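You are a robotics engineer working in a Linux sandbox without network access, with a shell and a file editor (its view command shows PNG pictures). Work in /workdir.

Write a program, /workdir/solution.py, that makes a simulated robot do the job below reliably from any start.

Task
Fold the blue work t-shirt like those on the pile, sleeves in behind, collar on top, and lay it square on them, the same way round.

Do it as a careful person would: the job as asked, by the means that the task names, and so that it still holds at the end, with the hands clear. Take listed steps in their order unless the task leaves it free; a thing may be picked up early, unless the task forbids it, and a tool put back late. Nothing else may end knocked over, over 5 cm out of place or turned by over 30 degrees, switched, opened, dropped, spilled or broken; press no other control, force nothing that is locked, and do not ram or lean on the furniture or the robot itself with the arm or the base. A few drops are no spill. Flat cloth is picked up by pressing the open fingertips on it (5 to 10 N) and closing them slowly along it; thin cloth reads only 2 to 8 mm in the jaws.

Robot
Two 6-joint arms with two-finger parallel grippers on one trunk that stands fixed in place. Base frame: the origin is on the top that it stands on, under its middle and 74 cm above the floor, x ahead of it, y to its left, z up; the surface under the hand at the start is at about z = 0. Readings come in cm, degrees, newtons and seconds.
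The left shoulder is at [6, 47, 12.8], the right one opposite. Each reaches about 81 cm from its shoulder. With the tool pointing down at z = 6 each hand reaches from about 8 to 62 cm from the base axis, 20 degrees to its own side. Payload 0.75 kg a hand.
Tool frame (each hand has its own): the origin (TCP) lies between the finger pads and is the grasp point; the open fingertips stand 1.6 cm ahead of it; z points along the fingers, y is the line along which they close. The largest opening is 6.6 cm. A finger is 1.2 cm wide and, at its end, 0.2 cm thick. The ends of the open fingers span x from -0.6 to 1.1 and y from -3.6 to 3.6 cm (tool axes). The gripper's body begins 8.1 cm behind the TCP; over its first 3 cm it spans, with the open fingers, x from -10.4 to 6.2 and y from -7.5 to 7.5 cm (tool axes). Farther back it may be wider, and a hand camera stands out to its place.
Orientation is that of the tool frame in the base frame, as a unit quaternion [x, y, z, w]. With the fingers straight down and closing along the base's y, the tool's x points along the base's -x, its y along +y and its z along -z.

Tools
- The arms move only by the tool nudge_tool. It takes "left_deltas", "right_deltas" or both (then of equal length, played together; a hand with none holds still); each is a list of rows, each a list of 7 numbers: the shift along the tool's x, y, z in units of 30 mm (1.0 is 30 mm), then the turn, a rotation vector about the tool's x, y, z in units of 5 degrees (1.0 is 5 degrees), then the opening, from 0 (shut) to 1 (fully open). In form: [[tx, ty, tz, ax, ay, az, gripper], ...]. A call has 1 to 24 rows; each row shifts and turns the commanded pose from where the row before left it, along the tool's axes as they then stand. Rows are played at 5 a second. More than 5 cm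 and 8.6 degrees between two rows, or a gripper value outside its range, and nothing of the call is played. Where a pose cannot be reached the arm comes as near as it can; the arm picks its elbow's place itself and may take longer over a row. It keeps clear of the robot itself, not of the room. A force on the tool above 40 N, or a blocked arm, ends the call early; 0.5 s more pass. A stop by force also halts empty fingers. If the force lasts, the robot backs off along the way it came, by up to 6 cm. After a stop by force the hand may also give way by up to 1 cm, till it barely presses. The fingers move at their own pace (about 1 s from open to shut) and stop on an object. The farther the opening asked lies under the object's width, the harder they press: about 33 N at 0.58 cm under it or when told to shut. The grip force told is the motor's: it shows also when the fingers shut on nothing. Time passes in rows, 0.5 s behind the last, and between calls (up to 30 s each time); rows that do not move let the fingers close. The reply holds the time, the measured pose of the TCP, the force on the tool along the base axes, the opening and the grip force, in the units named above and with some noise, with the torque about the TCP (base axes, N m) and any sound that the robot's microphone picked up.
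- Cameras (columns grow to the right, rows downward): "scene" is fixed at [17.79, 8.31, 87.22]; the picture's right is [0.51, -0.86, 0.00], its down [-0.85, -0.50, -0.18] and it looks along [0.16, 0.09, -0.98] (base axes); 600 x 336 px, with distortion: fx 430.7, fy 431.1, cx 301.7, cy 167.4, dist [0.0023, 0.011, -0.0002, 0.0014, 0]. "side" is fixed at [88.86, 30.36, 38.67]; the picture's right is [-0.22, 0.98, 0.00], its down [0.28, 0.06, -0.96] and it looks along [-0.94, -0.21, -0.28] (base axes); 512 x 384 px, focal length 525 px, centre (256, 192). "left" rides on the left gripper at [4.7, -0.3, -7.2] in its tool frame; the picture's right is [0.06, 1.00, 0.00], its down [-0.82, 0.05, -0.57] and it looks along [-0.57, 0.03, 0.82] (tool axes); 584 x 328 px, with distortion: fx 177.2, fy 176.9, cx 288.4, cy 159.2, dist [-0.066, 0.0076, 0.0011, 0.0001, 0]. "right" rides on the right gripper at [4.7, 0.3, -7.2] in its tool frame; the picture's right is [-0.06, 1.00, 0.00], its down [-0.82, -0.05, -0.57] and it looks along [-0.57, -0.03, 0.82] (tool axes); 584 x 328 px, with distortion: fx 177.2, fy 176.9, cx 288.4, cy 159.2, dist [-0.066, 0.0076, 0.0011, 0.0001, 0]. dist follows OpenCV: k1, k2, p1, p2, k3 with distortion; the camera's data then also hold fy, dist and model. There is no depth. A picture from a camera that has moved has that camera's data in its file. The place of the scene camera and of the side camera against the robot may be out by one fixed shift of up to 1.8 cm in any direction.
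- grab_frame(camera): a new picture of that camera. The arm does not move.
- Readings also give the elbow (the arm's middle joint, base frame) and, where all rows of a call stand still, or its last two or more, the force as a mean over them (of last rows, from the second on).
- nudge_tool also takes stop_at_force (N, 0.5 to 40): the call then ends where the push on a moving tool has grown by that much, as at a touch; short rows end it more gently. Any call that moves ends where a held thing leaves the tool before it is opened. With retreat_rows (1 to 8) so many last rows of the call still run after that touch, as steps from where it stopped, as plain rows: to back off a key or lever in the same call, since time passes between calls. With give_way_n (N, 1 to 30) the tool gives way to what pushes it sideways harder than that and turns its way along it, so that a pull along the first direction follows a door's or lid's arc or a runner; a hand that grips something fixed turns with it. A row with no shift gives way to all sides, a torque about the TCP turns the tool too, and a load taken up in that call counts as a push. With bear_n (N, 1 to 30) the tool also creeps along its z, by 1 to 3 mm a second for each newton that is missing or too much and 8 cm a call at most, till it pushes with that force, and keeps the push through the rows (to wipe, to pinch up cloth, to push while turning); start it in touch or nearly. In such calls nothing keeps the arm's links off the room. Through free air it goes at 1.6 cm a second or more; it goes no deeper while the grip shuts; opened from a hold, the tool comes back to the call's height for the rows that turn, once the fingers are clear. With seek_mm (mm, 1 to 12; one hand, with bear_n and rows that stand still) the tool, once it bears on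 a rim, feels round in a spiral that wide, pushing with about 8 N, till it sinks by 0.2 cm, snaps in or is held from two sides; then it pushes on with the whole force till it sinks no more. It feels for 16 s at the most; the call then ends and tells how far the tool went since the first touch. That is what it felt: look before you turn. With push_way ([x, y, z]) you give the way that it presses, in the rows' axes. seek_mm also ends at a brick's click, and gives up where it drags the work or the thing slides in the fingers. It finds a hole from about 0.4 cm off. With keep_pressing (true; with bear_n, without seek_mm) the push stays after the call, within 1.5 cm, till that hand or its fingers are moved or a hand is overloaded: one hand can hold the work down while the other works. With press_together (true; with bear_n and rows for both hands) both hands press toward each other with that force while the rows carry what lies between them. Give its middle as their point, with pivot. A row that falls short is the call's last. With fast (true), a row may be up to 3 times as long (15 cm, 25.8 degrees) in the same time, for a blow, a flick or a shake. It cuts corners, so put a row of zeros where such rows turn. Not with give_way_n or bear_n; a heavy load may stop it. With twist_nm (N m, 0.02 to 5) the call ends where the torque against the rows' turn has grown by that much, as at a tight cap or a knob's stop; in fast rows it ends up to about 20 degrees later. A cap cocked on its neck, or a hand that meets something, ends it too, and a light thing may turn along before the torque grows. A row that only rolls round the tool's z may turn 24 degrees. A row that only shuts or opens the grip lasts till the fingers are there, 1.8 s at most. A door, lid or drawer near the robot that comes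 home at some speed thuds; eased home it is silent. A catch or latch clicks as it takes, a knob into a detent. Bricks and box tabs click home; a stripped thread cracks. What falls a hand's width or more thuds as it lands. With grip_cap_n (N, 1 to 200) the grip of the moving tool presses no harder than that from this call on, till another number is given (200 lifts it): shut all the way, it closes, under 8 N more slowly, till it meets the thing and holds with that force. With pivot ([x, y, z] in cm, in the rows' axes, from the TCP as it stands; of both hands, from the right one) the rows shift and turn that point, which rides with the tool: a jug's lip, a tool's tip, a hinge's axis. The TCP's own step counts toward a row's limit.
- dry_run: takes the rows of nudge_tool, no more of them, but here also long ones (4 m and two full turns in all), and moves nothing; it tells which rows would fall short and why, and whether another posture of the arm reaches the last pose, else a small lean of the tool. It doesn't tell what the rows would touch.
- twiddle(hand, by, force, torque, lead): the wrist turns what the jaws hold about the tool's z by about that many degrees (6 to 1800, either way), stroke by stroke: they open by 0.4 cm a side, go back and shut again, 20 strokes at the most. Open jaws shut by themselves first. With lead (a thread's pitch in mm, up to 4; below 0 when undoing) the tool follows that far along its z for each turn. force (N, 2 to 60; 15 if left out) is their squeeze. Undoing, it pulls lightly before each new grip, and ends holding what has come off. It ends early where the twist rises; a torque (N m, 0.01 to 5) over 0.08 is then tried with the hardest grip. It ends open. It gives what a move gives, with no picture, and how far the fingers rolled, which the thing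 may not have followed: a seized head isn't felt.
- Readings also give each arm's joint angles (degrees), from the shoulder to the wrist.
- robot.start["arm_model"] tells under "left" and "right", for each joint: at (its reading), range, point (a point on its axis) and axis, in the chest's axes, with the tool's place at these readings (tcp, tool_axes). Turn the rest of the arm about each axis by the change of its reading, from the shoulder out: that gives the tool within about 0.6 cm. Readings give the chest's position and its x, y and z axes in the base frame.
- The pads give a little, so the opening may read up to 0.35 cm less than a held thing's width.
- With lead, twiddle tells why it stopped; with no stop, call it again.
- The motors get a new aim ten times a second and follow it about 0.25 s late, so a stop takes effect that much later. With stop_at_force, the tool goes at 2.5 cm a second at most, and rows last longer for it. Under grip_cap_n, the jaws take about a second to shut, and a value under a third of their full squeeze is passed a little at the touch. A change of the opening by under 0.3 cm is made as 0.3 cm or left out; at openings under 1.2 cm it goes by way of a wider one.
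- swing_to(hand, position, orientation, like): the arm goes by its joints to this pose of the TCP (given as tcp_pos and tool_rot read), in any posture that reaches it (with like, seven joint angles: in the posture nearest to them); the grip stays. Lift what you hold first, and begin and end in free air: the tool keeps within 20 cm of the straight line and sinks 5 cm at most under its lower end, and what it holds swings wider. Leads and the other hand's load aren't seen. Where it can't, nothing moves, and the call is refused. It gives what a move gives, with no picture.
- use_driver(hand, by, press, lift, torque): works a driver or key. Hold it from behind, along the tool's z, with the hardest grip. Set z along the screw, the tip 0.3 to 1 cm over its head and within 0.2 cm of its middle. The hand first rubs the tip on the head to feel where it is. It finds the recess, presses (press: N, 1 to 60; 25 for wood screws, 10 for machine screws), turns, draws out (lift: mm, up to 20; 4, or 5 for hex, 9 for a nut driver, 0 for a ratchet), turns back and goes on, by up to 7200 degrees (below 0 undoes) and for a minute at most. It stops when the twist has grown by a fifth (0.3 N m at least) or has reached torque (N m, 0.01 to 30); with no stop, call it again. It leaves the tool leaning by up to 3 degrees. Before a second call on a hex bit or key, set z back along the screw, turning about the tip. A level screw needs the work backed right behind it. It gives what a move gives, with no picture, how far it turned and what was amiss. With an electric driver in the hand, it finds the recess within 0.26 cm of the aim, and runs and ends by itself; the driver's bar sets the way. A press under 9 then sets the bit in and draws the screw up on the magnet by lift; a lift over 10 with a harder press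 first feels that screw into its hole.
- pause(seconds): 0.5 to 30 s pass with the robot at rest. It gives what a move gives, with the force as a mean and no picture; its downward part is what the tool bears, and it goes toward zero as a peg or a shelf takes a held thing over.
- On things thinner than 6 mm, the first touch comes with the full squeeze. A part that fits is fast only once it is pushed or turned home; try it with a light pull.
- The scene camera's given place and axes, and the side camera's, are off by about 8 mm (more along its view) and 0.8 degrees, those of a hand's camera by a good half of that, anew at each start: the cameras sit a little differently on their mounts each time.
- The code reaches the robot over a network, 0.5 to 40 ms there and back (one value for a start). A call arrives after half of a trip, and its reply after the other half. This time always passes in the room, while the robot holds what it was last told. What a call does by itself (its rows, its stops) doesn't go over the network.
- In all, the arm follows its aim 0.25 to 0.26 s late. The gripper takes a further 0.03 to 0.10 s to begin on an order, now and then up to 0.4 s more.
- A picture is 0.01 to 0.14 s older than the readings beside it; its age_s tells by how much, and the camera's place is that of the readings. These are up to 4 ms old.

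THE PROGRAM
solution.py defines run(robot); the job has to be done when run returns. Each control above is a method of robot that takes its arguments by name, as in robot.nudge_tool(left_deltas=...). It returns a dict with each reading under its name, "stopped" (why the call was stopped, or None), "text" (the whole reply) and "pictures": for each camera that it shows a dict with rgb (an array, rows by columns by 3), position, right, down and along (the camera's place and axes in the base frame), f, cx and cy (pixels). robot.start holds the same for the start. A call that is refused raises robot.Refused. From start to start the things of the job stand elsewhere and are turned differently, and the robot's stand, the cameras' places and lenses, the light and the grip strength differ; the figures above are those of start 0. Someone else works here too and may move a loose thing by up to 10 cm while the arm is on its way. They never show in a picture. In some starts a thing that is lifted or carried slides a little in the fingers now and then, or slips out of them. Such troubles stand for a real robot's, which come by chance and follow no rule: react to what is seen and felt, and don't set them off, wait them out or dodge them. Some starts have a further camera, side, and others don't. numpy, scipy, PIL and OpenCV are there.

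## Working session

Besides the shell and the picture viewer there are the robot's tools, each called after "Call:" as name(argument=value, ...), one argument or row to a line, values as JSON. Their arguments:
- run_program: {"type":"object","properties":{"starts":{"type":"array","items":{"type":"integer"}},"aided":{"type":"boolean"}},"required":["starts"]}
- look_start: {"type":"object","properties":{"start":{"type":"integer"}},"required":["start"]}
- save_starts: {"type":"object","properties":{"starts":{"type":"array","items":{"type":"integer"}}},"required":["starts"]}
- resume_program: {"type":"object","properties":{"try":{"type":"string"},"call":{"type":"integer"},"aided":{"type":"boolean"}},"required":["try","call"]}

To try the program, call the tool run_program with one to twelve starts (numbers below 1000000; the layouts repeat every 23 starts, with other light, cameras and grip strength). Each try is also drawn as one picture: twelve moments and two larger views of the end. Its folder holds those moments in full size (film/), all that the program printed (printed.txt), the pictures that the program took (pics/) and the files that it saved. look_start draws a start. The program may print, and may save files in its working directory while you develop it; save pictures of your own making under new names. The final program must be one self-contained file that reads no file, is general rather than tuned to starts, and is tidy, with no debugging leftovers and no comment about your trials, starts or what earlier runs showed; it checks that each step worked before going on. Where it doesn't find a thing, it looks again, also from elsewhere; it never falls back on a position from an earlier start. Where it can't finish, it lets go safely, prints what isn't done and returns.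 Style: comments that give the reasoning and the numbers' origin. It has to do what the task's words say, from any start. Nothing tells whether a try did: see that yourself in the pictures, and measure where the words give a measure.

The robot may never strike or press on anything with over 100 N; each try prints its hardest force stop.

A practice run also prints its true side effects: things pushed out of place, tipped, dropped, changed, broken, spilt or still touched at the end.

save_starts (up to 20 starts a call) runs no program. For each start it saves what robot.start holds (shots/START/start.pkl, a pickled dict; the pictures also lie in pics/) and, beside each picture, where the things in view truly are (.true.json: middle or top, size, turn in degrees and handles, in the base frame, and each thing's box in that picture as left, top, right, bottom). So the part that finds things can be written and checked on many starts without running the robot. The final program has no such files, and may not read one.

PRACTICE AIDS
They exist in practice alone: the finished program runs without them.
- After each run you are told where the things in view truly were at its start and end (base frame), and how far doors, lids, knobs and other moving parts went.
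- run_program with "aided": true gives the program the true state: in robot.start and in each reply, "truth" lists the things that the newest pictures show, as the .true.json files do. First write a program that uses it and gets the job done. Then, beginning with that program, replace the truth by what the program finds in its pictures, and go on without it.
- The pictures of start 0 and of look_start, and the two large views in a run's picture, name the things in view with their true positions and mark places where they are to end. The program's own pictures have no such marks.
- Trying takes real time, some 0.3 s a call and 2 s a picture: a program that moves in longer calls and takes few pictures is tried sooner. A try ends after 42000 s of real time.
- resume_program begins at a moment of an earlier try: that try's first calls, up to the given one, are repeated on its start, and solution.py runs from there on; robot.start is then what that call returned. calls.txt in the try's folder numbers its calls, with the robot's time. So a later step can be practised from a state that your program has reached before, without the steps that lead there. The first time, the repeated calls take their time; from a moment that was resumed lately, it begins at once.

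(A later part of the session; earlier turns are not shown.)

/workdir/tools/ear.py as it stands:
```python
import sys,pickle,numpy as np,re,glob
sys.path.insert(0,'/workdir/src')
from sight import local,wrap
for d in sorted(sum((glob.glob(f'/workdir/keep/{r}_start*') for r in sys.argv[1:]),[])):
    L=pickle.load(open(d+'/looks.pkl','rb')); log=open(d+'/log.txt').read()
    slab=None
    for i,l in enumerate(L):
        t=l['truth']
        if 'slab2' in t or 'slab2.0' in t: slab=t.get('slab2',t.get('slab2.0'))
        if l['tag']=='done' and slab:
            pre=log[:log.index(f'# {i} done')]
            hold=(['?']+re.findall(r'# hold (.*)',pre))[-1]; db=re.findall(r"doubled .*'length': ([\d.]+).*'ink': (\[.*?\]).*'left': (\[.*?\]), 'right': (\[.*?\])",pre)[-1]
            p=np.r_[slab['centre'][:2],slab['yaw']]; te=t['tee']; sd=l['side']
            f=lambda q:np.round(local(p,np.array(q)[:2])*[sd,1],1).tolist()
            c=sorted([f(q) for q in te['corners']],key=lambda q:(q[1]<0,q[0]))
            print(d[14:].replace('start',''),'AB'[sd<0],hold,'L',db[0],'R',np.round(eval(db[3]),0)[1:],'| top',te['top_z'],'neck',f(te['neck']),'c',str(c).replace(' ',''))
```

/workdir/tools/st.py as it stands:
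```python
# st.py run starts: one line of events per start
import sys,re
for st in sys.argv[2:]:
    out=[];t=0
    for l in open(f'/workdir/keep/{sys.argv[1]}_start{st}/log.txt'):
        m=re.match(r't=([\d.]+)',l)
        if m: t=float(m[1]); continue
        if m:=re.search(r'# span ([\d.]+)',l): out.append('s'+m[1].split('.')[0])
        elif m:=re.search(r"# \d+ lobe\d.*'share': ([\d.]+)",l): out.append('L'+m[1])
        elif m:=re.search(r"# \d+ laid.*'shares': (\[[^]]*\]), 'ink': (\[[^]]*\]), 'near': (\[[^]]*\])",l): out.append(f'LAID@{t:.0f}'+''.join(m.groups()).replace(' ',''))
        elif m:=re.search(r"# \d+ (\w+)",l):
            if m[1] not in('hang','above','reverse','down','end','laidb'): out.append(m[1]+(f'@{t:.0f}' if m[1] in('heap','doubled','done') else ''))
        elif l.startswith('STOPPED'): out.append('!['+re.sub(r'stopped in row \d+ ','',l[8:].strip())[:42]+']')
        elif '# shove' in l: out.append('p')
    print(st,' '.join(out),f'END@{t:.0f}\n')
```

```bash
cd /workdir; ls runs | tail -14; cp -rn runs/029_start* keep/; [ -d bak/src_029 ] || cp -r src bak/src_029; python tools/st.py 029 116 117 118 119 121 122 123 124 128 134 137 153; python tools/ear.py 029
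```

```text
028_start97
028_start98
029_start116
029_start117
029_start118
029_start119
029_start121
029_start122
029_start123
029_start124
029_start128
029_start134
029_start137
029_start153
116 p p heap@25 tail s73 L0.0 L0.0 sleeve tail tail s54 tail s69 L0.0 L0.0 sleeve tail s75 L2.85 L0.0 s58 LAID@192[0.72,0.91][-0.42,-24.17][-13.8,-10.3] LAID@192[0.82,0.79][][-20.6,-24.7] side s55 other s62 LAID@235[0.95,1.0][-0.7,-15.8][-22.1,-23.2] tuck doubled@261 p p p p doubled@303 ready far before done@342 ![flaw the shirt is not square with the one ] p p ![push (left hand): the force on the tool pa] p p p heap@412 tail tail s58 tail s74 L0.0 L0.0 sleeve tail s75 L0.0 L0.0 sleeve tail s75 L0.0 L2.87 s63 other s63 LAID@620[0.9,1.0][2.19,-17.45][-18.4,-20.2] side s59 other s63 LAID@669[0.91,1.0][4.12,-17.46][-17.3,-20.8] side s59 other s62 LAID@715[0.98,1.0][1.4,-17.6][-18.8,-21.1] tuck doubled@740 p p p p doubled@778 ready far far before done@826 END@826

117 p p heap@28 tail s74 L2.67 L0.0 s55 other LAID@93[0.98,1.0][-0.94,-16.51][-20.8,-22.6] tuck doubled@119 p p p doubled@151 ready far before done@184 p p ![push (right hand): the force on the tool p] p p p p final END@238

118 p p heap@27 tail s74 L2.73 L0.0 s55 other LAID@86[0.98,1.0][-2.35,-17.34][-21.5,-22.3] tuck ![the shirt has slipped out] tail tail s58 tail ![the pinch is empty] tail s75 L2.74 L0.0 s59 other s40 tail s75 L0.0 L2.86 s59 LAID@285[0.53,0.76][][-19.6,-21.3] LAID@285[1.0,0.99][-0.73,-17.31][-19.2,-20.1] tuck doubled@314 p p doubled@336 ready far before done@375 p p p final END@405

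119 heap@4 tail s74 L0.0 L0.0 sleeve tail s75 L0.0 L2.95 s62 LAID@110[0.98,1.0][-1.19,-16.82][-22.3,-23.1] tuck doubled@135 p p p p doubled@176 ready far before done@216 p p p p final END@259

121 heap@4 tail tail s66 L0.0 L0.0 sleeve tail s73 L0.0 L0.0 sleeve tail s76 L0.0 L2.91 s63 other s62 LAID@173[1.0,1.0][-0.56,-16.39][-21.0,-22.9] tuck doubled@199 p p doubled@224 ready far far before done@280 ![flaw the shirt is not square with the one ] p p p heap@337 tail tail s45 tail s69 L0.0 L0.0 sleeve tail s70 L0.0 L0.0 sleeve tail s75 L0.0 L2.1 ![(left hand): the held thing left the tool;] tail s75 L2.14 L0.0 s58 LAID@574[0.93,1.0][-1.61,-21.3][-20.7,-21.9] tuck doubled@599 p p p doubled@631 ready far far before done@682 p p p p p final END@733

122 p p p heap@33 tail s75 L2.66 L0.0 s58 other s62 LAID@116[0.98,0.92][-0.69,-17.25][-19.3,-20.2] tuck doubled@146 p p p p doubled@188 ready far far before done@252 ![flaw the shirt is not square with the one ] p p p p p heap@321 tail tail s71 L0.0 L0.0 sleeve tail s76 L0.0 L2.82 s64 tail s76 L2.33 L0.0 s64 other s62 LAID@502[0.95,1.0][0.38,-14.85][-19.9,-22.1] tuck doubled@530 p p ![a row fell short] doubled@557 doubled@557 ready far far far before done@612 p p final END@636

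123 p p heap@28 tail s74 L0.0 L0.0 sleeve tail s75 L2.79 L0.0 s59 LAID@124[1.0,0.98][-1.4,-17.15][-20.8,-21.9] tuck doubled@154 p p p p doubled@195 ready far far before done@252 p p final END@274

124 p heap@16 tail s69 L2.73 L0.0 s54 other s62 LAID@95[1.0,0.97][-0.51,-16.55][-20.2,-21.9] tuck doubled@121 p p p doubled@153 ready far far before done@201 p p final END@224

128 p p heap@27 tail s74 L0.0 L0.0 sleeve tail s75 L2.78 L0.0 s59 LAID@141[0.84,0.87][-1.86,-20.14][-16.2,-14.0] LAID@141[0.72,0.73][][-20.5,-24.5] side s59 other s59 LAID@182[1.0,1.0][0.62,-16.2][-21.3,-22.1] tuck doubled@208 p p p p doubled@247 ready far far far far before done@317 ![flaw the shirt is not square with the one ] p p heap@360 tail tail tail s45 tail s75 L0.0 L0.0 sleeve tail s76 L2.64 L0.0 s62 other ![the pinch is empty] tail s75 L0.0 L0.0 sleeve tail s75 L2.68 L0.0 s59 other s63 LAID@642[1.0,1.0][3.24,-16.74][-18.2,-22.0] side s59 other s63 LAID@688[1.0,1.0][6.36,-17.59][-17.5,-22.5] side s60 other s63 LAID@737[0.64,1.0][10.25,-19.78][-12.7,-19.0] LAID@737[0.57,0.93][][-16.3,-20.0] ![the shirt has not come to lie flat in time] END@737

134 p p p heap@35 tail s75 L2.86 L0.0 s59 LAID@102[0.98,1.0][-0.2,-17.23][-20.7,-22.9] tuck doubled@128 p p p doubled@159 ready far far far far before done@228 p p p final END@257

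137 p p heap@27 tail s74 L0.0 L0.0 sleeve tail s75 L0.0 L0.0 sleeve tail s74 L0.0 L2.04 s59 other s63 LAID@213[0.98,1.0][-1.79,-16.07][-22.8,-23.2] tuck doubled@241 p p p doubled@273 ready far far before done@334 p p p final END@365

153 p p p p heap@44 ![(right hand): the held thing left the tool] heap@61 tail s73 L0.0 L0.0 sleeve tail s69 L0.0 L0.0 sleeve tail s76 L2.01 L0.0 s63 other s62 LAID@228[0.88,0.38][-0.63,-16.7][-21.0,-22.9] LAID@228[0.62,0.81][][-19.6,-19.2] side s51 other tail tail s63 tail tail s72 L0.0 L0.0 sleeve tail s75 L2.38 L0.0 s63 other s55 LAID@391[0.66,0.98][3.46,-19.72][-15.0,-17.2] LAID@391[0.71,0.41][][-18.4,-21.5] side s59 other s62 LAID@435[0.95,0.38][-1.49,-16.43][-22.0,-23.1] LAID@435[0.66,0.8][][-20.1,-19.7] heap@435 tail s74 tail s74 L0.0 L2.17 s59 LAID@524[1.0,0.79][-1.25,-16.77][-21.6,-22.3] tuck doubled@554 p p p p doubled@595 ready far far far far before done@674 p ![push (left hand): the force on the tool pa] p p p final END@711

029_116 A 0.66 0.53 [-14.2, -9.9] [-14.2, -33.3] L 35.63 R [29. 24.] | top 10.9 neck [1.8, 15.3] c [[-12.5,14.0],[14.1,14.7],[-12.5,-17.7],[15.2,-12.1]]
029_116 A 0.77 0.63 [-14.2, -10.8] [-14.2, -33.1] L 35.59 R [30. 22.] | top 10.7 neck [1.6, 18.5] c [[-13.1,13.4],[11.1,17.8],[-10.9,-18.1],[13.1,-15.6]]
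029_117 B 0.74 0.82 [-14.2, -9.7] [-14.2, -33.4] L 35.78 R [30. 26.] | top 10.0 neck [0.8, 16.7] c [[-13.6,14.3],[12.8,16.8],[-13.5,-17.6],[13.5,-16.7]]
029_118 B 0.67 0.71 [-14.2, -11.8] [-14.2, -33.8] L 35.92 R [25. 21.] | top 10.4 neck [-1.8, 15.9] c [[-14.4,14.5],[13.8,15.6],[-12.5,-18.0],[13.0,-13.5]]
029_119 A 0.63 0.69 [-14.2, -11.7] [-14.2, -33.9] L 36.0 R [29. 22.] | top 10.1 neck [-0.2, 15.7] c [[-13.7,13.6],[15.5,14.1],[-12.7,-18.0],[14.7,-15.8]]
029_121 A 0.65 0.53 [-14.2, -12.5] [-14.2, -33.7] L 35.73 R [47. 21.] | top 10.6 neck [-0.4, 15.4] c [[-14.1,13.5],[13.2,14.8],[-13.1,-17.2],[14.0,-14.3]]
029_121 A 0.59 0.62 [-14.2, -9.6] [-14.2, -33.2] L 35.32 R [47. 24.] | top 9.9 neck [-1.0, 16.5] c [[-16.1,14.0],[15.7,15.0],[-13.7,-16.8],[12.2,-15.1]]
029_122 A 0.66 0.42 [-14.2, -13.0] [-14.2, -34.4] L 36.5 R [34. 22.] | top 11.6 neck [0.1, 11.1] c [[-13.0,11.8],[14.1,11.9],[-15.4,-19.6],[11.4,-16.7]]
029_122 A 0.59 0.56 [-14.2, -11.7] [-14.2, -33.6] L 35.85 R [22. 21.] | top 9.6 neck [-1.2, 15.8] c [[-16.5,13.1],[13.8,14.5],[-14.0,-18.4],[15.6,-15.5]]
029_123 A 0.65 0.65 [-14.2, -11.9] [-14.2, -33.9] L 36.42 R [43. 24.] | top 10.1 neck [-0.7, 17.0] c [[-13.1,14.0],[14.6,13.9],[-12.8,-18.3],[13.0,-17.8]]
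029_124 A 0.58 0.64 [-14.2, -11.2] [-14.2, -33.3] L 35.93 R [39. 23.] | top 10.7 neck [0.8, 16.1] c [[-14.6,15.1],[13.9,14.7],[-12.6,-17.4],[13.4,-18.0]]
029_128 A 0.59 0.7 [-14.2, -7.2] [-14.2, -31.6] L 34.42 R [37. 26.] | top 10.4 neck [0.7, 15.7] c [[-13.4,13.7],[14.4,14.1],[-12.6,-17.2],[14.4,-18.6]]
029_134 B 0.67 0.78 [-14.2, -11.7] [-14.2, -34.1] L 36.67 R [29. 26.] | top 10.7 neck [1.1, 14.7] c [[-12.4,13.6],[12.3,11.7],[-13.6,-18.7],[12.6,-16.8]]
029_137 A 0.64 0.64 [-14.2, -13.0] [-14.2, -35.0] L 37.59 R [26. 23.] | top 10.4 neck [-1.0, 13.4] c [[-13.7,15.1],[12.5,15.4],[-12.6,-19.1],[14.3,-17.3]]
029_153 A 0.6 0.58 [-14.2, -15.2] [-14.2, -35.0] L 36.69 R [41. 22.] | top 10.9 neck [2.0, 15.5] c [[-11.7,12.2],[10.1,17.4],[-14.4,-17.7],[13.8,-13.8]]
```

```bash
cd /workdir && wc -l src/*.py && ls keep | grep '^029' | head -20 && cat tools/build.py
```

```text
  169 src/arms.py
   44 src/dbg.py
  693 src/job.py
   82 src/shove.py
  169 src/sight.py
  146 src/vision.py
   25 src/xp.py
 1328 total
029_start116
029_start117
029_start118
029_start119
029_start121
029_start122
029_start123
029_start124
029_start128
029_start134
029_start137
029_start153
# build.py [dbg]: one self-contained solution.py from src/
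import sys,re,os,subprocess
dbg='dbg' in sys.argv
def body(n):
    t=open(f'/workdir/src/{n}.py').read()
    t=re.sub(r'(?m)^(from (vision|sight|arms|shove|dbg) import \*|import sight as S).*\n','',t)
    if not dbg:
        t=re.sub(r'(?m)^.*# DBG.*\n','',t)
        t=re.sub(r'(except Stopped) as why:\n(?=(?!\s+if .left the tool))',r'\1:\n',t)
    return t.strip('\n')+'\n'
parts=[body(n) for n in ('vision','sight','arms','shove','job')]
if dbg: parts.insert(2,body('dbg').replace('S.cell','cell'))
out='\n\n'.join(parts)
open('/workdir/solution.py','w').write(out)
print(len(out.split('\n')),'lines'); compile(out,'solution.py','exec')
```

```bash
cd /workdir && cat src/job.py
```

```text
from shove import *
import copy

LOOKOUT = {h: [30, 50 * SIGN[h], 40, -90 * SIGN[h], 1, 0, 0] for h in BOTH}
INK_U, INK_V = -.5, 18.4
PACKET_LENGTH = 36.
FOUR_LAYERS = .53
PATIENCE = 900
PATIENCE = 700  # DBG
SHOULDER_HOLD = 17.2, 7.1
FOLD_U = -14.2
DIAGONAL = 66.
LEAN = 14
TAIL_WAYS = ((-9, 75), (34, -40, 49)), ((7, 60), (30, -5, 44), (34, -43, 28)), ((10, 47), (34, -21, 21))
TOE = 8
U, V = SHIRT.u, SHIRT.v

def blurred(image, scale):
    return cv2.GaussianBlur(image.astype(np.float32), (0, 0), scale * PX)

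def inward(plan, tip):
    near = GRID[plan.cloth & (np.linalg.norm(GRID - tip, axis=-1) < 4)]
    if not len(near):
        raise Stopped('no cloth where it should lie')
    return unit(near.mean(0) - tip)

def bluntness(plan, scale=3):
    return np.where(plan.cloth, blurred(plan.cloth, scale), np.inf)

def tips(plan):
    """Tips of the cloth's outline, the sharpest first."""
    around, found = bluntness(plan), []
    around = np.where(around < .45, around - .7 * bluntness(plan, 10).clip(0, 1), np.inf)
    while len(found) < 6 and around.min() < np.inf:
        found.append(GRID[np.unravel_index(around.argmin(), around.shape)])
        around[np.linalg.norm(GRID - found[-1], axis=-1) < 8] = np.inf
    return found

def hem_corners(plan):
    part = np.hypot(U - HALF_BODY, V - LENGTH) < 22
    points = SHIRT.points[part] - [HALF_BODY, -LENGTH]
    pose, share = plan.fit(points, SHIRT.normals[part], plan.search(points, SHIRT.normals[part], range(0, 360, 10)))
    log('  # corner', rr(pose), round(share, 2))  # DBG
    return [pose[:2]] if share > .9 else []

def at_tip(plan, tip, inset):
    into = inward(plan, tip)
    return (*(tip + inset * into), angle(into) + 90)

def edge_at(plan, pose, side, v):
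    """u of the cloth's edge on one side."""
    return local(pose, plan.rim(spot(pose, 0, v), pose[2] + 90 - 90 * side))[0]

def find_print(plan, pose, least=7):
    """Middle and direction of the white line of print near where it belongs, or None."""
    u, v = np.moveaxis(local(pose, GRID) * [1, -1], -1, 0)
    chest = plan.cloth & (plan.distance < -1.5) & (np.abs(u) < 15) & (np.abs(v - INK_V - 1) < 10)
    white = plan.ink(chest)[0] if chest.any() else []
    log('  # ink', len(white) / PX**2, round(least, 1))  # DBG
    if len(white) < least * PX**2:
        return None
    white = local(pose, white)
    slope = np.polyfit(*white.T, 1)[0]
    return np.r_[placed(pose, np.percentile(white, [4, 96], axis=0).mean(0)), pose[2] + np.degrees(np.arctan(slope))]

def side_holds(plan, pose, side):
    """Where to take an open shirt by the shoulder and the hem's corner of one side; None if that cannot be done."""
    cloth = GRID[plan.cloth]
    shoulders = [(*spot(pose, side * (SHOULDER_HOLD[0] - inset), SHOULDER_HOLD[1]), pose[2] - 20 * side) for inset in (0, 1.5, 3)]
    shoulders = [p for p in shoulders if sample(plan.distance, [p])[0] < -1.2 and can_pinch(P, p)]
    tip = cloth[(local(pose, cloth) @ [.7 * side, -1]).argmax()]
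    corners = [p for p in (at_tip(plan, tip, inset) for inset in (2.6, 4, 5.5)) if sample(plan.distance, [p])[0] < -1.2 and can_pinch(N, p)]
    return {P: shoulders[0], N: corners[0]} if shoulders and corners else None

def free_shoulder(plan, held):
    """Score and pose of the best fit of a trailed diagonal with its hem's corner at `held`, and the place to take its free shoulder."""
    part, corner, found = (U < 9) & (V < 40), np.array([2 - HALF_BODY, 2 - LENGTH]), []
    for turns in range(30, 51, 5), range(55, 66, 5):
        pose = plan.search(SHIRT.points[part], SHIRT.normals[part], turns, (corner, held, 15))
        pose = plan.fit_part((U < 8) & (U > -30) & (V < 14), pose)[0]
        collar, shoulder, cuff = (plan.traces(pose, piece) for piece in
                                  ((np.abs(U) < 9) & (V < 5), (U < -9) & (U > -30) & (V < 14), (U < -29) & (V > 12) & (V < 27)))
        place = (*spot(pose, -SHOULDER_HOLD[0], SHOULDER_HOLD[1]), pose[2] + 20)
        score = collar + shoulder + cuff - .02 * max(np.linalg.norm(placed(pose, corner) - held) - 8, 0)
        likely = 33 < pose[2] < 67 and min(collar, shoulder) > .55 and score > 2 and can_pinch(P, place)
        found.append((likely * score, pose, place))
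    return max(found, key=lambda f: f[0])

def find_open(plan):
    """Pose of the hem of a shirt that lies open with its collar toward +y, and how well it fits."""
    part = (U > -12) & (U < 30)
    pose = plan.search(SHIRT.points[part], SHIRT.normals[part], range(-30, 31, 5), (np.zeros(2), np.array([31, 32]), 25))
    pose, whole = plan.fit_part(part, pose)
    hem, hem_share = plan.fit_part((U > -10) & (V > 40), pose)
    top, top_share = plan.fit_near(SHIRT, pose, 14, 4, 15)
    return hem, hem_share, top, top_share

def cross_fold(plan, hem, ink):
    """Two points of the line of the cross fold, one on each of the lines of the side folds."""
    points = []
    for u in (-HALF_FOLDED, HALF_FOLDED):
        upper, lower = spot(ink, u, -4), spot(hem, u, LENGTH - 9)
        down = angle(lower - upper)
        top, foot = plan.rim(upper, down + 180), plan.rim(lower, down)
        from_top = np.median([32.1, np.linalg.norm(foot - top) - 31.4, np.linalg.norm(upper - top) + 20.9])
        log('  # cross', u, rr([np.linalg.norm(foot - top), np.linalg.norm(upper - top), from_top]))  # DBG
        points.append(top + from_top * heading(down))
    return np.array(points)

def seam_holds(plan, crease, far_edge):
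    """Where to take the two side seams on the line of the cross fold; None if one is out of reach."""
    across, insets = angle(crease[1] - crease[0]), np.arange(1.7, 9, .3)[:, None]
    middle = crease.mean(0)
    ends = [middle + min(np.linalg.norm(plan.rim(middle, way) - middle), HALF_BODY + 3) * heading(way) for way in (across + 180, across)]
    near = [p for p in ends[0] + insets * heading(across) if p[0] > 9.5 and can_pinch(P, p)]
    far = [p for p in ends[1] - insets * heading(across) if p[0] < far_edge - 2 and can_pinch(N, p)]
    return {P: (*near[0], across + 90), N: (*far[0], across + 90)} if near and far else None

def roughness(plan, neck):
    """How much the shading varies over the top of the folded shirt, its print left out."""
    u, v = np.moveaxis(local(neck, GRID) * [1, -1], -1, 0)
    top = plan.cloth & (plan.distance < -1) & (u > -6) & (u < 12.5) & (v > 9) & (v < 33)
    if top.sum() < 100 * PX**2:
        return 0.
    red, shade = plan.rgb[..., 0], np.log(plan.rgb[..., 2] + 1e-3)
    top &= ~ndimage.binary_dilation(top & (red > 1.4 * np.median(red[top])), iterations=3)
    fine, coarse = (blurred(shade * top, scale)[top] / blurred(top, scale)[top] for scale in (.5, 3))
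    return (fine - coarse).std()

class Job:
    def __init__(s, robot):
        s.robot, s.arms = robot, Arms(robot)
        s.table = s.pile = s.scene = None
        s.misses, s.on_pile = 0, False

    def mirror(s, views=()):
        s.arms.swap()
        for v in (s.scene, *views):
            v.mirror()
        s.table = s.table[[0, 1, 3, 2]]
        s.pile, s.home = mirrored(s.pile), mirrored(s.home)

    def face_pile(s, views=()):
        if s.home[1] < 0:
            s.mirror(views)

    def shoot(s, hands, lean=0):
        a, poses = s.arms, {h: LOOKOUT[h][:6] + [lean * SIGN[h]] for h in hands}
        if any(np.abs(a.pose[h] - poses[h]).max() > 1 for h in hands):
            a.go(*[{h: [None, None, 18]} for h in hands if a.pose[h][2] < 9], poses, step=13)
        cameras = ['scene'] * (not lean) + [a.name[h] for h in hands]
        replies = [s.robot.grab_frame(camera=c) for c in cameras]
        remember(s, replies)  # DBG
        return [View(r['pictures'][c], a.side) for r, c in zip(replies, cameras)]

    def views(s, hands=BOTH):
        views = s.shoot(hands)
        views[0].pos, views[0].axes = s.scene.pos, s.scene.axes
        if hands:
            register(views[1:], np.array([HAND_SPREAD] * len(hands)), s.table)
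        return views

    def look(s, hands=BOTH, z=.4, hanging=False):
        return Plan(s.views(hands), s.table, z, s.pile, hanging)

    def survey(s):
        s.arms.go({h: [None, None, max(28, s.arms.pose[h][2])] for h in BOTH})
        outward = s.shoot(BOTH, 22)
        views = s.shoot(BOTH) + outward
        s.table = register(views, np.array([SCENE_SPREAD] + [HAND_SPREAD] * 4))
        s.scene = copy.copy(views[0])
        s.pile = find_pile(views, s.table)
        if s.pile is None:
            raise Stopped('the pile is not to be seen')
        s.home = s.pile.copy()
        log('  # table', rr(s.table), 'pile', rr(s.pile), 1.0, [v.marks for v in views])  # DBG
        return views

    def far_edge(s):
        return np.nan_to_num(s.table[0], nan=70)

    def refind_pile(s, views):
        top = PILE_TOP + 2 * s.on_pile
        seen = find_pile(views, s.table, s.pile, top)
        if seen is None:
            outward = s.shoot(BOTH, 22)
            register(outward, np.array([HAND_SPREAD] * 2), s.table)
            seen = find_pile(views + outward, s.table, s.pile, top)
        if seen is None:
            raise Stopped('the pile is not to be seen')
        log('  # pile', rr(seen), 'wanted', rr(s.pile), 1)  # DBG
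        s.pile = seen

    def push_pile(s, shove, hand, lean):
        """One shove; tells whether it ran to its end."""
        a, start, done = s.arms, s.pile, False
        _, touch, facing = shoved(start, shove, .5)
        off = wrap(facing - azimuth(hand, touch))
        off -= 180 * np.sign(off) * (abs(off) + abs(facing - shoved(start, shove)[2]) > 135)
        twist = azimuth(hand, touch) + off - facing
        def at(share, clear, z=2.3 - lean / 70, **how):
            _, touch, facing = shoved(start, shove, share)
            p = touch - clear * heading(facing)
            off_table = (SIDES @ p > np.nan_to_num(s.table, nan=99) - 1.5).any()
            return {hand: [*p, z + .9 * off_table, facing + twist, 1, *lean * heading(facing)], **how}
        path = 20 * np.linalg.norm(shoved(start, shove, .05)[1] - shoved(start, shove, 0)[1])
        marks = [m for m in (1, 2.4) if m < path - .5] + list(np.linspace(min(4.2, path), path, 1 + int(path / 2.2)))
        try:
            a.go(at(0, 4, 21, ease=56), at(0, 4, 11, ease=57), at(0, 4, 4.2, step=3), ease=58.8)
            s.pile = shoved(start, shove, .3)[0]
            a.go(at(0, 3), at(0, 1, rows=2), *[at(m / path, 1) for m in marks], {'rows': 1}, ease=58.8)
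            s.pile, done = shoved(start, shove)[0], True
        except Stopped as why:
            log('STOPPED push', why)  # DBG
        back, z = a.pose[hand][:2] - 3 * heading(a.pose[hand][3] - twist), max(4, a.pose[hand][2])
        a.go({hand: [*back, z], 'ease': 58.8}, {hand: [*back, max(22, z)], 'step': 7}, {hand: LOOKOUT[hand]})
        return done

    def slide_pile(s, goal, slack, views):
        goal, slack, route, barred = np.array(goal, float), np.array(slack, float), None, []
        s.refind_pile(views)
        for count in range(12):
            if misfit(s.pile, goal, slack) < 1 + .1 * np.clip(count - 3, 0, 4):
                break
            if route is None:
                from_cloth = Plan(views, s.table, pile=s.pile, hanging=True).distance
                route = Route(goal, slack, s.table, np.maximum(from_cloth, 99 * s.on_pile), LEAN * s.on_pile)
            move = route.next_shove(s.pile, barred)
            if move is None:
                break
            log('  # shove', rr(s.pile), rr(move[0]), move[1], 'goal', rr(goal))  # DBG
            barred = [] if s.push_pile(*move, route.lean) else barred + [move[0][0]]
            views = s.views()
            s.refind_pile(views)
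        if misfit(s.pile, goal, slack) > 1.8:
            raise Stopped('the pile does not slide into place')
        return views

    def make_room(s, views):
        s.face_pile(views)
        if s.pile[1] < 49:
            y = min(54, np.nan_to_num(s.table[2], nan=99) - 17.2)
            views = s.slide_pile([39, y, 90 * np.sign(wrap(s.home[2]))], [4.5, 2.5, 10], views)
        return views

    def middle(s, margin=0.):
        return np.sign(s.pile[1]) * min(np.clip(abs(s.pile[1]) - 51, -3, 0), -margin)

    def pair(s, x, y, z, span):
        return {h: [np.broadcast_to(x, 2)[i], y + SIGN[h] * span / 2, z, None, 0, 0, 0] for i, h in enumerate(BOTH)}

    def stretch(s, x, y, z, span, step, most):
        a = s.arms
        way = s.pair(x, y, z, span)
        a.go({h: [None, None, max(15, a.pose[h][2]), None, 0] for h in BOTH}, {h: way[h][:3] + [OUT, 0, 0, 0] for h in BOTH}, step=7)
        while True:
            a.check(BOTH)
            reached = np.linalg.norm(a.at(P) - a.at(N))
            if span - reached > 2 or span >= most:
                log('  # span', round(reached, 1))  # DBG
                return reached
            span += step
            a.go(s.pair(x, y, z, span))

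    def lift(s, hand, place):
        """Pinches one spot, lifts it, and mirrors so that N holds it."""
        a = s.arms
        a.pinch({hand: (*place, 20 * np.cos(np.radians(place[2] - 90 - azimuth(hand, place))))}, gap=.55, above=14)
        s.misses = 0
        if hand == P:
            s.mirror()
        if a.pose[P][4] == 0:
            a.release([P])
        a.go({N: [None, None, 25, None, 0]}, step=6)

    def take_corner(s, views):
        s.face_pile(views)
        plan = Plan(views, s.table, pile=s.pile, hanging=True)
        spots = [at_tip(plan, tip, 2.6) for tip in hem_corners(plan) + tips(plan)]
        note('heap', plan, dots=[p[:2] for p in spots[:2]])  # DBG
        choices = [(min(BOTH, key=lambda h: max(radius(h, p[:2]), 62) + SIGN[h] + 99 * (not can_pinch(h, p))), p) for p in spots if p[0] < s.far_edge() - 2]
        choices = [choice for choice in choices if can_pinch(*choice)]
        if not choices:
            raise Stopped('no corner of the shirt is in reach')
        s.misses += 1
        s.lift(*choices[(s.misses - 1) % len(choices)])

    def free_tip(s):
        """A place for P on the part of the trailed shirt that lies nearest to the robot, or None."""
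        plan = s.look([P], hanging=True)
        spots = [(p[0] + .5 * abs(p[1] - s.middle(6)) + 2 * rank, p) for rank, p in enumerate(at_tip(plan, tip, 2.6) for tip in tips(plan)) if can_pinch(P, p)]
        note('sleeve', plan, dots=[min(spots)[1][:2]] if spots else [])  # DBG
        return min(spots)[1] if spots else None

    def take_tail(s):
        a = s.arms
        a.go({N: [None, None, max(25, a.pose[N][2]), None, 0, 0, 0]}, {N: [28, -24, 77, OUT], P: LOOKOUT[P]}, step=8)
        for (start, top), *way in TAIL_WAYS:
            a.go({N: [27, start, top, OUT], 'step': 4}, {'rows': 3}, *[{N: [*p, OUT]} for p in way], step=4.9)
            a.check([N])
            plan = s.look([P], hanging=True)
            cloth = GRID[plan.cloth]
            if len(cloth):
                place = at_tip(plan, cloth[(cloth @ [-.2, 1]).argmax()], 3.)
                note('tail', plan, dots=[place[:2]])  # DBG
                if can_pinch(P, place) and place[1] > start - 22:
< truncated lines 307-413 >
...[V < 30]), placed(hem, SHIRT.points[V > 35])], hem=hem, top=top, shares=[hem_share, top_share], ink=[] if ink is None else local(hem, ink[:2]), near=[edge_at(plan, hem, -1, v) for v in (37, 55)])  # DBG
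            if plan.area < 1800:
                return plan, None, None
            if found[-1][3] > max(1.75, found[0][3] - .01) or found[-1][3] > found[0][3]:
                return found[-1][:3]
            s.mirror(views)
        return found[0][:3]

    def spread(s, views):
        retaken = 0
        while True:
            plan, hem, top = s.find_flat(views)
            pose = top if hem is None else hem
            ink = None if pose is None else find_print(plan, pose)
            if hem is not None and ink is not None:
                wide = max(edge_at(plan, hem, -1, v) for v in (37, 55)) < -18.5
                if wide and np.linalg.norm(ink[:2] - spot(hem, 0, INK_V - 1)) < 5:
                    seams = seam_holds(plan, cross_fold(plan, hem, ink), s.far_edge())
                    if seams:
                        note('tuck', plan, dots=[p[:2] for p in seams.values()])  # DBG
                        return seams
            s.mind_time()
            holds = top is not None and retaken < 2 and not s.misses and side_holds(plan, top, -1 if ink is None else 1)
            if holds:
                note('side', plan, dots=[p[:2] for p in holds.values()])  # DBG
                s.misses, retaken = 1, retaken + 1
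                span = s.hang_by_side(holds)
                s.misses = 0
                span = span and s.change_sides(span, surely=True)
            else:
                span, retaken = None, 0
                s.take_corner(views)
            if span:
                s.lay(span)
            else:
                s.lay_from_corner(stale=pose is not None)
            views = s.views()

    def rod(s):
        """Poses for both hands that carry what they hold as on a rod; and the rod's present middle and direction."""
        a = s.arms
        between, twist = a.pose[P][:2] - a.pose[N][:2], {h: a.pose[h][3] for h in BOTH}
        length, held = np.linalg.norm(between), 90 + wrap(angle(between) - 90)
        def line(middle, z, turn, stretch, toe=0., lean=0.):
            return {h: [*(middle + SIGN[h] * (length + stretch) / 2 * heading(turn)), z, twist[h] + turn - held, 0,
                        *(lean * heading(turn - 90) - SIGN[h] * toe * heading(turn))] for h in BOTH}
        return line, a.pose[N][:2] + between / 2, held

    def double(s, seams):
        a = s.arms
        a.pinch({P: seams[P], N: (*seams[N], 0, 180 * (s.home[1] < 0))})
        s.face_pile()
        line, middle, held = s.rod()
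        start, end = np.array([[43., 3.], [27., -35.]])
        turn = angle(start - end) + 90
        swing = [line(middle + (start - middle) * k, 43, held + (turn - held) * k, 2) for k in np.linspace(0, 1, 3 + int(abs(turn - held) / 12))]
        a.go(line(middle, 10, held, 1), *swing, {'rows': 4}, step=4.9, ease=58.5)
        a.check(BOTH)
        snap(s, 'hang', ('scene', 'side'))  # DBG
        way = (0, 40, 2), (9, 26, 2), (24, 13, 2), (33, 5.5, 1.5), (36.5, 3.2, 1), (41.5, 3, .5)
        a.go(*[line(start + d * unit(end - start), z, turn, stretch) for d, z, stretch in way], {'rows': 1}, step=4, ease=58.5)
        a.release(BOTH)
        return np.r_[start + 3.5 * unit(end - start), turn - 180]

    def see_doubled(s, views, guess):
        """Pose of the doubled shirt's neck, its length, and the two places to take it by."""
        plan = Plan(views, s.table, .7, s.pile)
        ends = [plan.rim(spot(guess, u, 22), guess[2] - 90) for u in (-12, 12)]
        pose = np.r_[guess[:2], angle(ends[1] - ends[0])]
        ink = find_print(plan, pose)
        if ink is None:
            note('doubled', plan)  # DBG
            raise Stopped('the chest is not on top')
        pose[:2] = ink[:2] - turned([INK_U * s.arms.side, -INK_V], pose[2])
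        top, share = plan.fit_part((np.abs(U) < 16) & (V < 7), pose)
        raw = pose.copy()  # DBG
        if share > .7:
            pose[:2] = top[:2]
        length = -local(pose, np.mean(ends, 0))[1]
        shift = np.clip(edge_at(plan, pose, 1, length - 3) - HALF_BODY, -4, 4)
        pose[2] += np.median([0, ink[2] - pose[2], np.degrees((shift - np.clip(shift, -1.4, 2.5)) / length)])
        end = plan.rim(spot(pose, FOLD_U, 22), pose[2] - 90) + 2.2 * heading(pose[2] + 90)
        holds = {P: spot(pose, FOLD_U, np.clip(2 * length - 61 - .4 * shift, 7, 13)), N: end}
        sides = np.array([[edge_at(plan, pose, side, v) for v in (10, 20, length - 4)] for side in (-1, 1)])  # DBG
        note('doubled', plan, [placed(pose, SHIRT.points[V < 30])], list(holds.values()), pose=pose, raw=raw, top=top, share=share, length=length, shift=shift, ink=[*local(pose, ink[:2]), ink[2] - pose[2]], left=sides[0], right=sides[1])  # DBG
        if abs(length - PACKET_LENGTH) > 2.3:
            raise Stopped('the cross fold is out of place')
        return pose, length, holds

    def fetch_pile(s, views, pose):
        reach = max(spot(pose, u, v)[1] for u, v in ((-20, 6), (-7, 0), (7, 0)))
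        return s.slide_pile([37, max(25.5, reach + 23), 0], [2.5, 3.5, 10], views)

    def neck_of_print(s, views, z):
        """Pose of the neck of the top shirt on the pile, as its print tells it; None if that is not in view."""
        ink = find_print(Plan(views, s.table, z), np.r_[spot(s.pile, 0, -FOLDED_LENGTH / 2), s.pile[2]])
        return None if ink is None else np.r_[spot(ink, -INK_U * s.arms.side, -INK_V), ink[2]]

    def take_doubled(s, guess):
        """Fetches the pile and takes the doubled shirt; gives the pose of its neck as it lies and as it is to lie."""
        a = s.arms
        if any(a.pose[h][4] < 1 for h in BOTH):
            a.release(BOTH)
        views = s.views()
        first = s.see_doubled(views, guess)
        views = s.fetch_pile(views, first[0])
        again = s.see_doubled(views, first[0])
        pose, length, holds = again if np.linalg.norm(again[2][N] - first[2][N]) > 2.5 else first
        s.neck, printed = np.r_[spot(s.pile, 0, -FOLDED_LENGTH / 2), s.pile[2]], s.neck_of_print(views, PILE_TOP)
        if printed is not None and misfit(printed, s.neck, [4, 3, 10]) < 1:
            s.neck += .8 * (printed - s.neck)
        note('ready', Plan(views, s.table, PILE_TOP), [placed(s.pile, PILE.points)], list(holds.values()), pose=pose, pile=s.pile, neck=s.neck, printed=[] if printed is None else printed)  # DBG
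        hands = BOTH
        for count in range(4):
            spots = {h: (*(holds[h] + count * (1.1, -.3)[h == N] * heading(pose[2] - 90)), pose[2], 12 * (h == P)) for h in hands}
            a.pinch(spots, gap=.95, z=.1 - .1 * count, above=4 if count else 10, least=.26)
            log('  # hold', a.opening(P), a.opening(N), rr(local(pose, a.pose[P][:2])), rr(local(pose, a.pose[N][:2])))  # DBG
            hands = [h for h in BOTH if a.opening(h) < FOUR_LAYERS]
            if not hands or count == 3:
                return pose, np.r_[spot(s.neck, 0, (FOLDED_LENGTH - length) / 2 - .6), s.neck[2]]
            a.release(hands, gap=.95, up=3)

    def judge_lay(s):
        """How far the far fold lies beyond its place at P's end and at N's, the print's slant and the roughness; 0 for what is not in view."""
        plan = Plan(s.views([]), s.table + [12, 0, 0, 0], PILE_TOP + 2.2)
        u, v = (local(s.neck, GRID[plan.cloth]) * [1, -1]).T
        reach = np.array([u[(v > a) & (v < b) & (u < 24)].max(initial=13) for a, b in ((6, 13), (25, 34))])
        seen, ink = sample(plan.known, [spot(s.neck, 17, 10), spot(s.neck, 19, 30)]).any(), find_print(plan, s.neck)
        note('far', plan, [placed(s.neck, PILE.points - [0, FOLDED_LENGTH / 2])], reach=reach, slant=99 if ink is None else ink[2] - s.neck[2], rough=100 * roughness(plan, s.neck), neck=s.neck)  # DBG
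        return (reach - [14., 14.4]) * seen, 0 if ink is None else ink[2] - s.neck[2] + 2.3, roughness(plan, s.neck)

    def lay_on_pile(s, pose, goal):
        a = s.arms
        line, middle, held = s.rod()
        turn, v = held + wrap(goal[2] - pose[2]), -local(pose, middle)[1]
        aside, dip, apart = np.array([.2, -3.6]), 1., np.linalg.norm(a.pose[P][:2] - a.pose[N][:2])
        def over(w, z, share, lean=0.):
            skew = turn + share * np.degrees((aside[1] - aside[0]) / apart)
            way = line(spot(goal, 0, v) + (w + share * aside.mean()) * heading(turn - 90), PILE_TOP + z, skew, 1.3, TOE, lean)
            for h in BOTH:
                way[h][2] += SIGN[h] * share * dip / 2
            return way
        lifted = [line(middle + out * heading(held - 90), z, held, 1.3, TOE) for out, z in ((0, 10), (9, 40), (10, 56))]
        s.on_pile = True
        for count in range(6):
            log('  # lay', count, rr(aside), rr(dip))  # DBG
            a.go(*lifted, over(-7.3, 51, 1), {'rows': 4}, step=4.5, ease=58.5)
            a.check(BOTH)
            snap(s, 'above', ('side',))  # DBG
            a.go(over(2.8, 42, 1), over(13, 33, 1), {'rows': 1}, step=3.5, ease=58.5)
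            try:
                a.go(over(3, 23, .5, 10), over(-3.3, 11.5, 0, 25), over(-9.2, 5, 0, 32), over(-13.2, 2.8, 0, 32), {'rows': 1}, step=3.5, ease=58.5)
            except Stopped as why:
                log('STOPPED down', why)  # DBG
                if max(a.pose[h][2] for h in BOTH) > PILE_TOP + 6:
                    raise
            beyond, slant, rough = s.judge_lay()
            if max(*np.abs(beyond) / .9, abs(slant) / 4.2, rough / .044) < 1 + .17 * count:
                break
            lower = np.clip(dip - .4 * slant * (abs(slant) > 2), 0, 5) - dip
            aside, dip = np.clip(aside - 1.3 * (beyond + [.4 * lower, 0]), -10, 4), dip + lower
            lifted = over(-11, 8, 0, 28), over(-4, 26, .5, 5), over(-7.3, 53, 1)
        a.release(BOTH)

    def pat(s):
        """Presses the far fold flat."""
        def at(v, z):
            return {P: [*spot(s.neck, 11, v), PILE_TOP + z, OUT, .6, 0, 0]}
        s.arms.go({P: [None, None, 25], N: LOOKOUT[N]}, at(32, 14))
        snap(s, 'before', ('scene', 'side'))  # DBG
        for v in 32, 21, 10:
            s.arms.go(at(v, 8), at(v, 5), {**at(v, 1.6), 'step': 2}, {'rows': 2}, at(v, 8))

    def flaw(s, views):
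        """What is wrong with the shirt as it lies on the pile, or None."""
        hull, neck = Plan(views, s.table, PILE_TOP + 1.5, hanging=True), s.neck_of_print(views, PILE_TOP + 2.5)
        parts, centre = ndimage.label(hull.cloth)[0], np.r_[spot(s.neck, 0, FOLDED_LENGTH / 2), s.neck[2]]
        outline = local(centre, GRID[hull.cloth & (parts == sample(parts, [centre[:2]])[0])])
        beyond = np.percentile(outline @ SIDES.T, 99.8, axis=0) - [14.3, 14.3, 18.6, 18.6] if len(outline) else np.full(4, 99)
        if neck is not None:
            off = np.r_[local(centre, spot(neck, 0, FOLDED_LENGTH / 2)), neck[2] - centre[2]]
        rough = roughness(Plan(views[:1], s.table + [12, 0, 0, 0], PILE_TOP + 2.2), s.neck)
        note('done', hull, [placed(centre, PILE.points)], pile=s.pile, off=[] if neck is None else off, beyond=beyond, rough=100 * rough)  # DBG
        snap(s, 'end', ('side',))  # DBG
        if neck is None:
            return 'the chest is not on top'
        if misfit(off, [0, 0, -1], [2.3, 2.5, 7]) > 1:
            return 'the shirt is not square with the one below'
        if beyond.max() > 1.8:
            return 'the shirt sticks out over the pile'
        if rough > .075:
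            return 'the shirt is creased'

    def recover(s):
        """Leaves the shirt in N alone if the table is clear for it, else on the table."""
        a = s.arms
        held = [h for h in BOTH if a.holds(h)]
        if any(a.pose[h][0] > s.far_edge() - 10 for h in held):
            a.go({h: [min(a.pose[h][0], s.far_edge() - 14), None, max(15, a.pose[h][2])] for h in held}, step=6)
        if held == [P]:
            s.mirror()
        for h in (P,) if held else BOTH:
            if a.pose[h][4] < 1:
                a.release([h], up=4)
            a.go({h: [max(15, a.pose[h][0]), None, max(22, a.pose[h][2])]}, {h: LOOKOUT[h]})
        if s.on_pile and not held:
            s.take_off_pile()
        if a.holds(N) and abs(s.pile[1]) < 44:
            s.put_down()
        s.on_pile = False

    def put_down(s):
        a, y = s.arms, -20 * np.sign(s.pile[1])
        a.go({N: [None, None, max(25, a.pose[N][2]), None, 0, 0, 0]}, {N: [28, -10, 72, OUT]}, {N: [32, y, 55, OUT]}, {N: [30, y, 12, OUT]}, step=6)
        a.release([N])

    def take_off_pile(s):
        views = s.views()
        if Plan(views, s.table, pile=s.pile, hanging=True).area > 300:
            return s.take_corner(views)
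        s.face_pile()
        s.arms.pinch({P: (*spot(s.pile, 0, 5), s.pile[2])}, z=PILE_TOP + .4, gap=.7)
        s.mirror()

    def fold(s, views):
        """From any state of the table to the shirt on the pile; tells what is wrong with it there."""
        guess = s.double(s.spread(s.make_room(views)))
        s.lay_on_pile(*insist(s.take_doubled, guess))
        attempt(s.pat)
        return s.flaw(s.views())

    def begin_again(s):
        s.recover()
        if s.arms.holds(N):
            s.lay_from_corner()
        views = s.views()
        s.refind_pile(views)
        return views

    def let_go(s):
        """Lays down over the table whatever a hand still holds."""
        a = s.arms
        if any(a.holds(h) for h in BOTH):
            s.recover()
        if a.holds(N):
            s.put_down()

def attempt(step, *arguments):
    """Runs a step; gives its result and, if it broke off, the reason."""
    try:
        return step(*arguments), None
    except (Stopped, ValueError) as why:
        log('STOPPED', why, '' if isinstance(why, Stopped) else __import__('traceback').format_exc())  # DBG
        return None, str(why)

def insist(step, *arguments):
    """Runs a step, up to three times if it breaks off."""
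    for _ in range(3):
        result, trouble = attempt(step, *arguments)
        if not trouble:
            return result
    raise Stopped(trouble)

def run(robot):
    job = Job(robot)
    views, trouble = attempt(insist, job.survey)
    if trouble:
        return print('Not begun:', trouble)
    for again in range(25):
        flaw, trouble = attempt(lambda: job.fold(job.begin_again() if again else views))
        if flaw: log('STOPPED flaw', flaw)  # DBG
        if not (flaw or trouble) or job.arms.last['time'] > PATIENCE - 200 * bool(flaw):
            break
    if job.arms.last['time'] > PATIENCE: return  # DBG
    attempt(insist, job.let_go)
    if flaw or trouble:
        print('The shirt is not folded neatly on the pile:', flaw or trouble)
    trouble = attempt(insist, lambda: job.slide_pile(job.home, [2.3, 2.3, 14], job.views()))[1]
    if trouble:
        print('The pile is not back in its place:', trouble)
    snap(job, 'final', ('scene', 'side', 'left', 'right'))  # DBG
```

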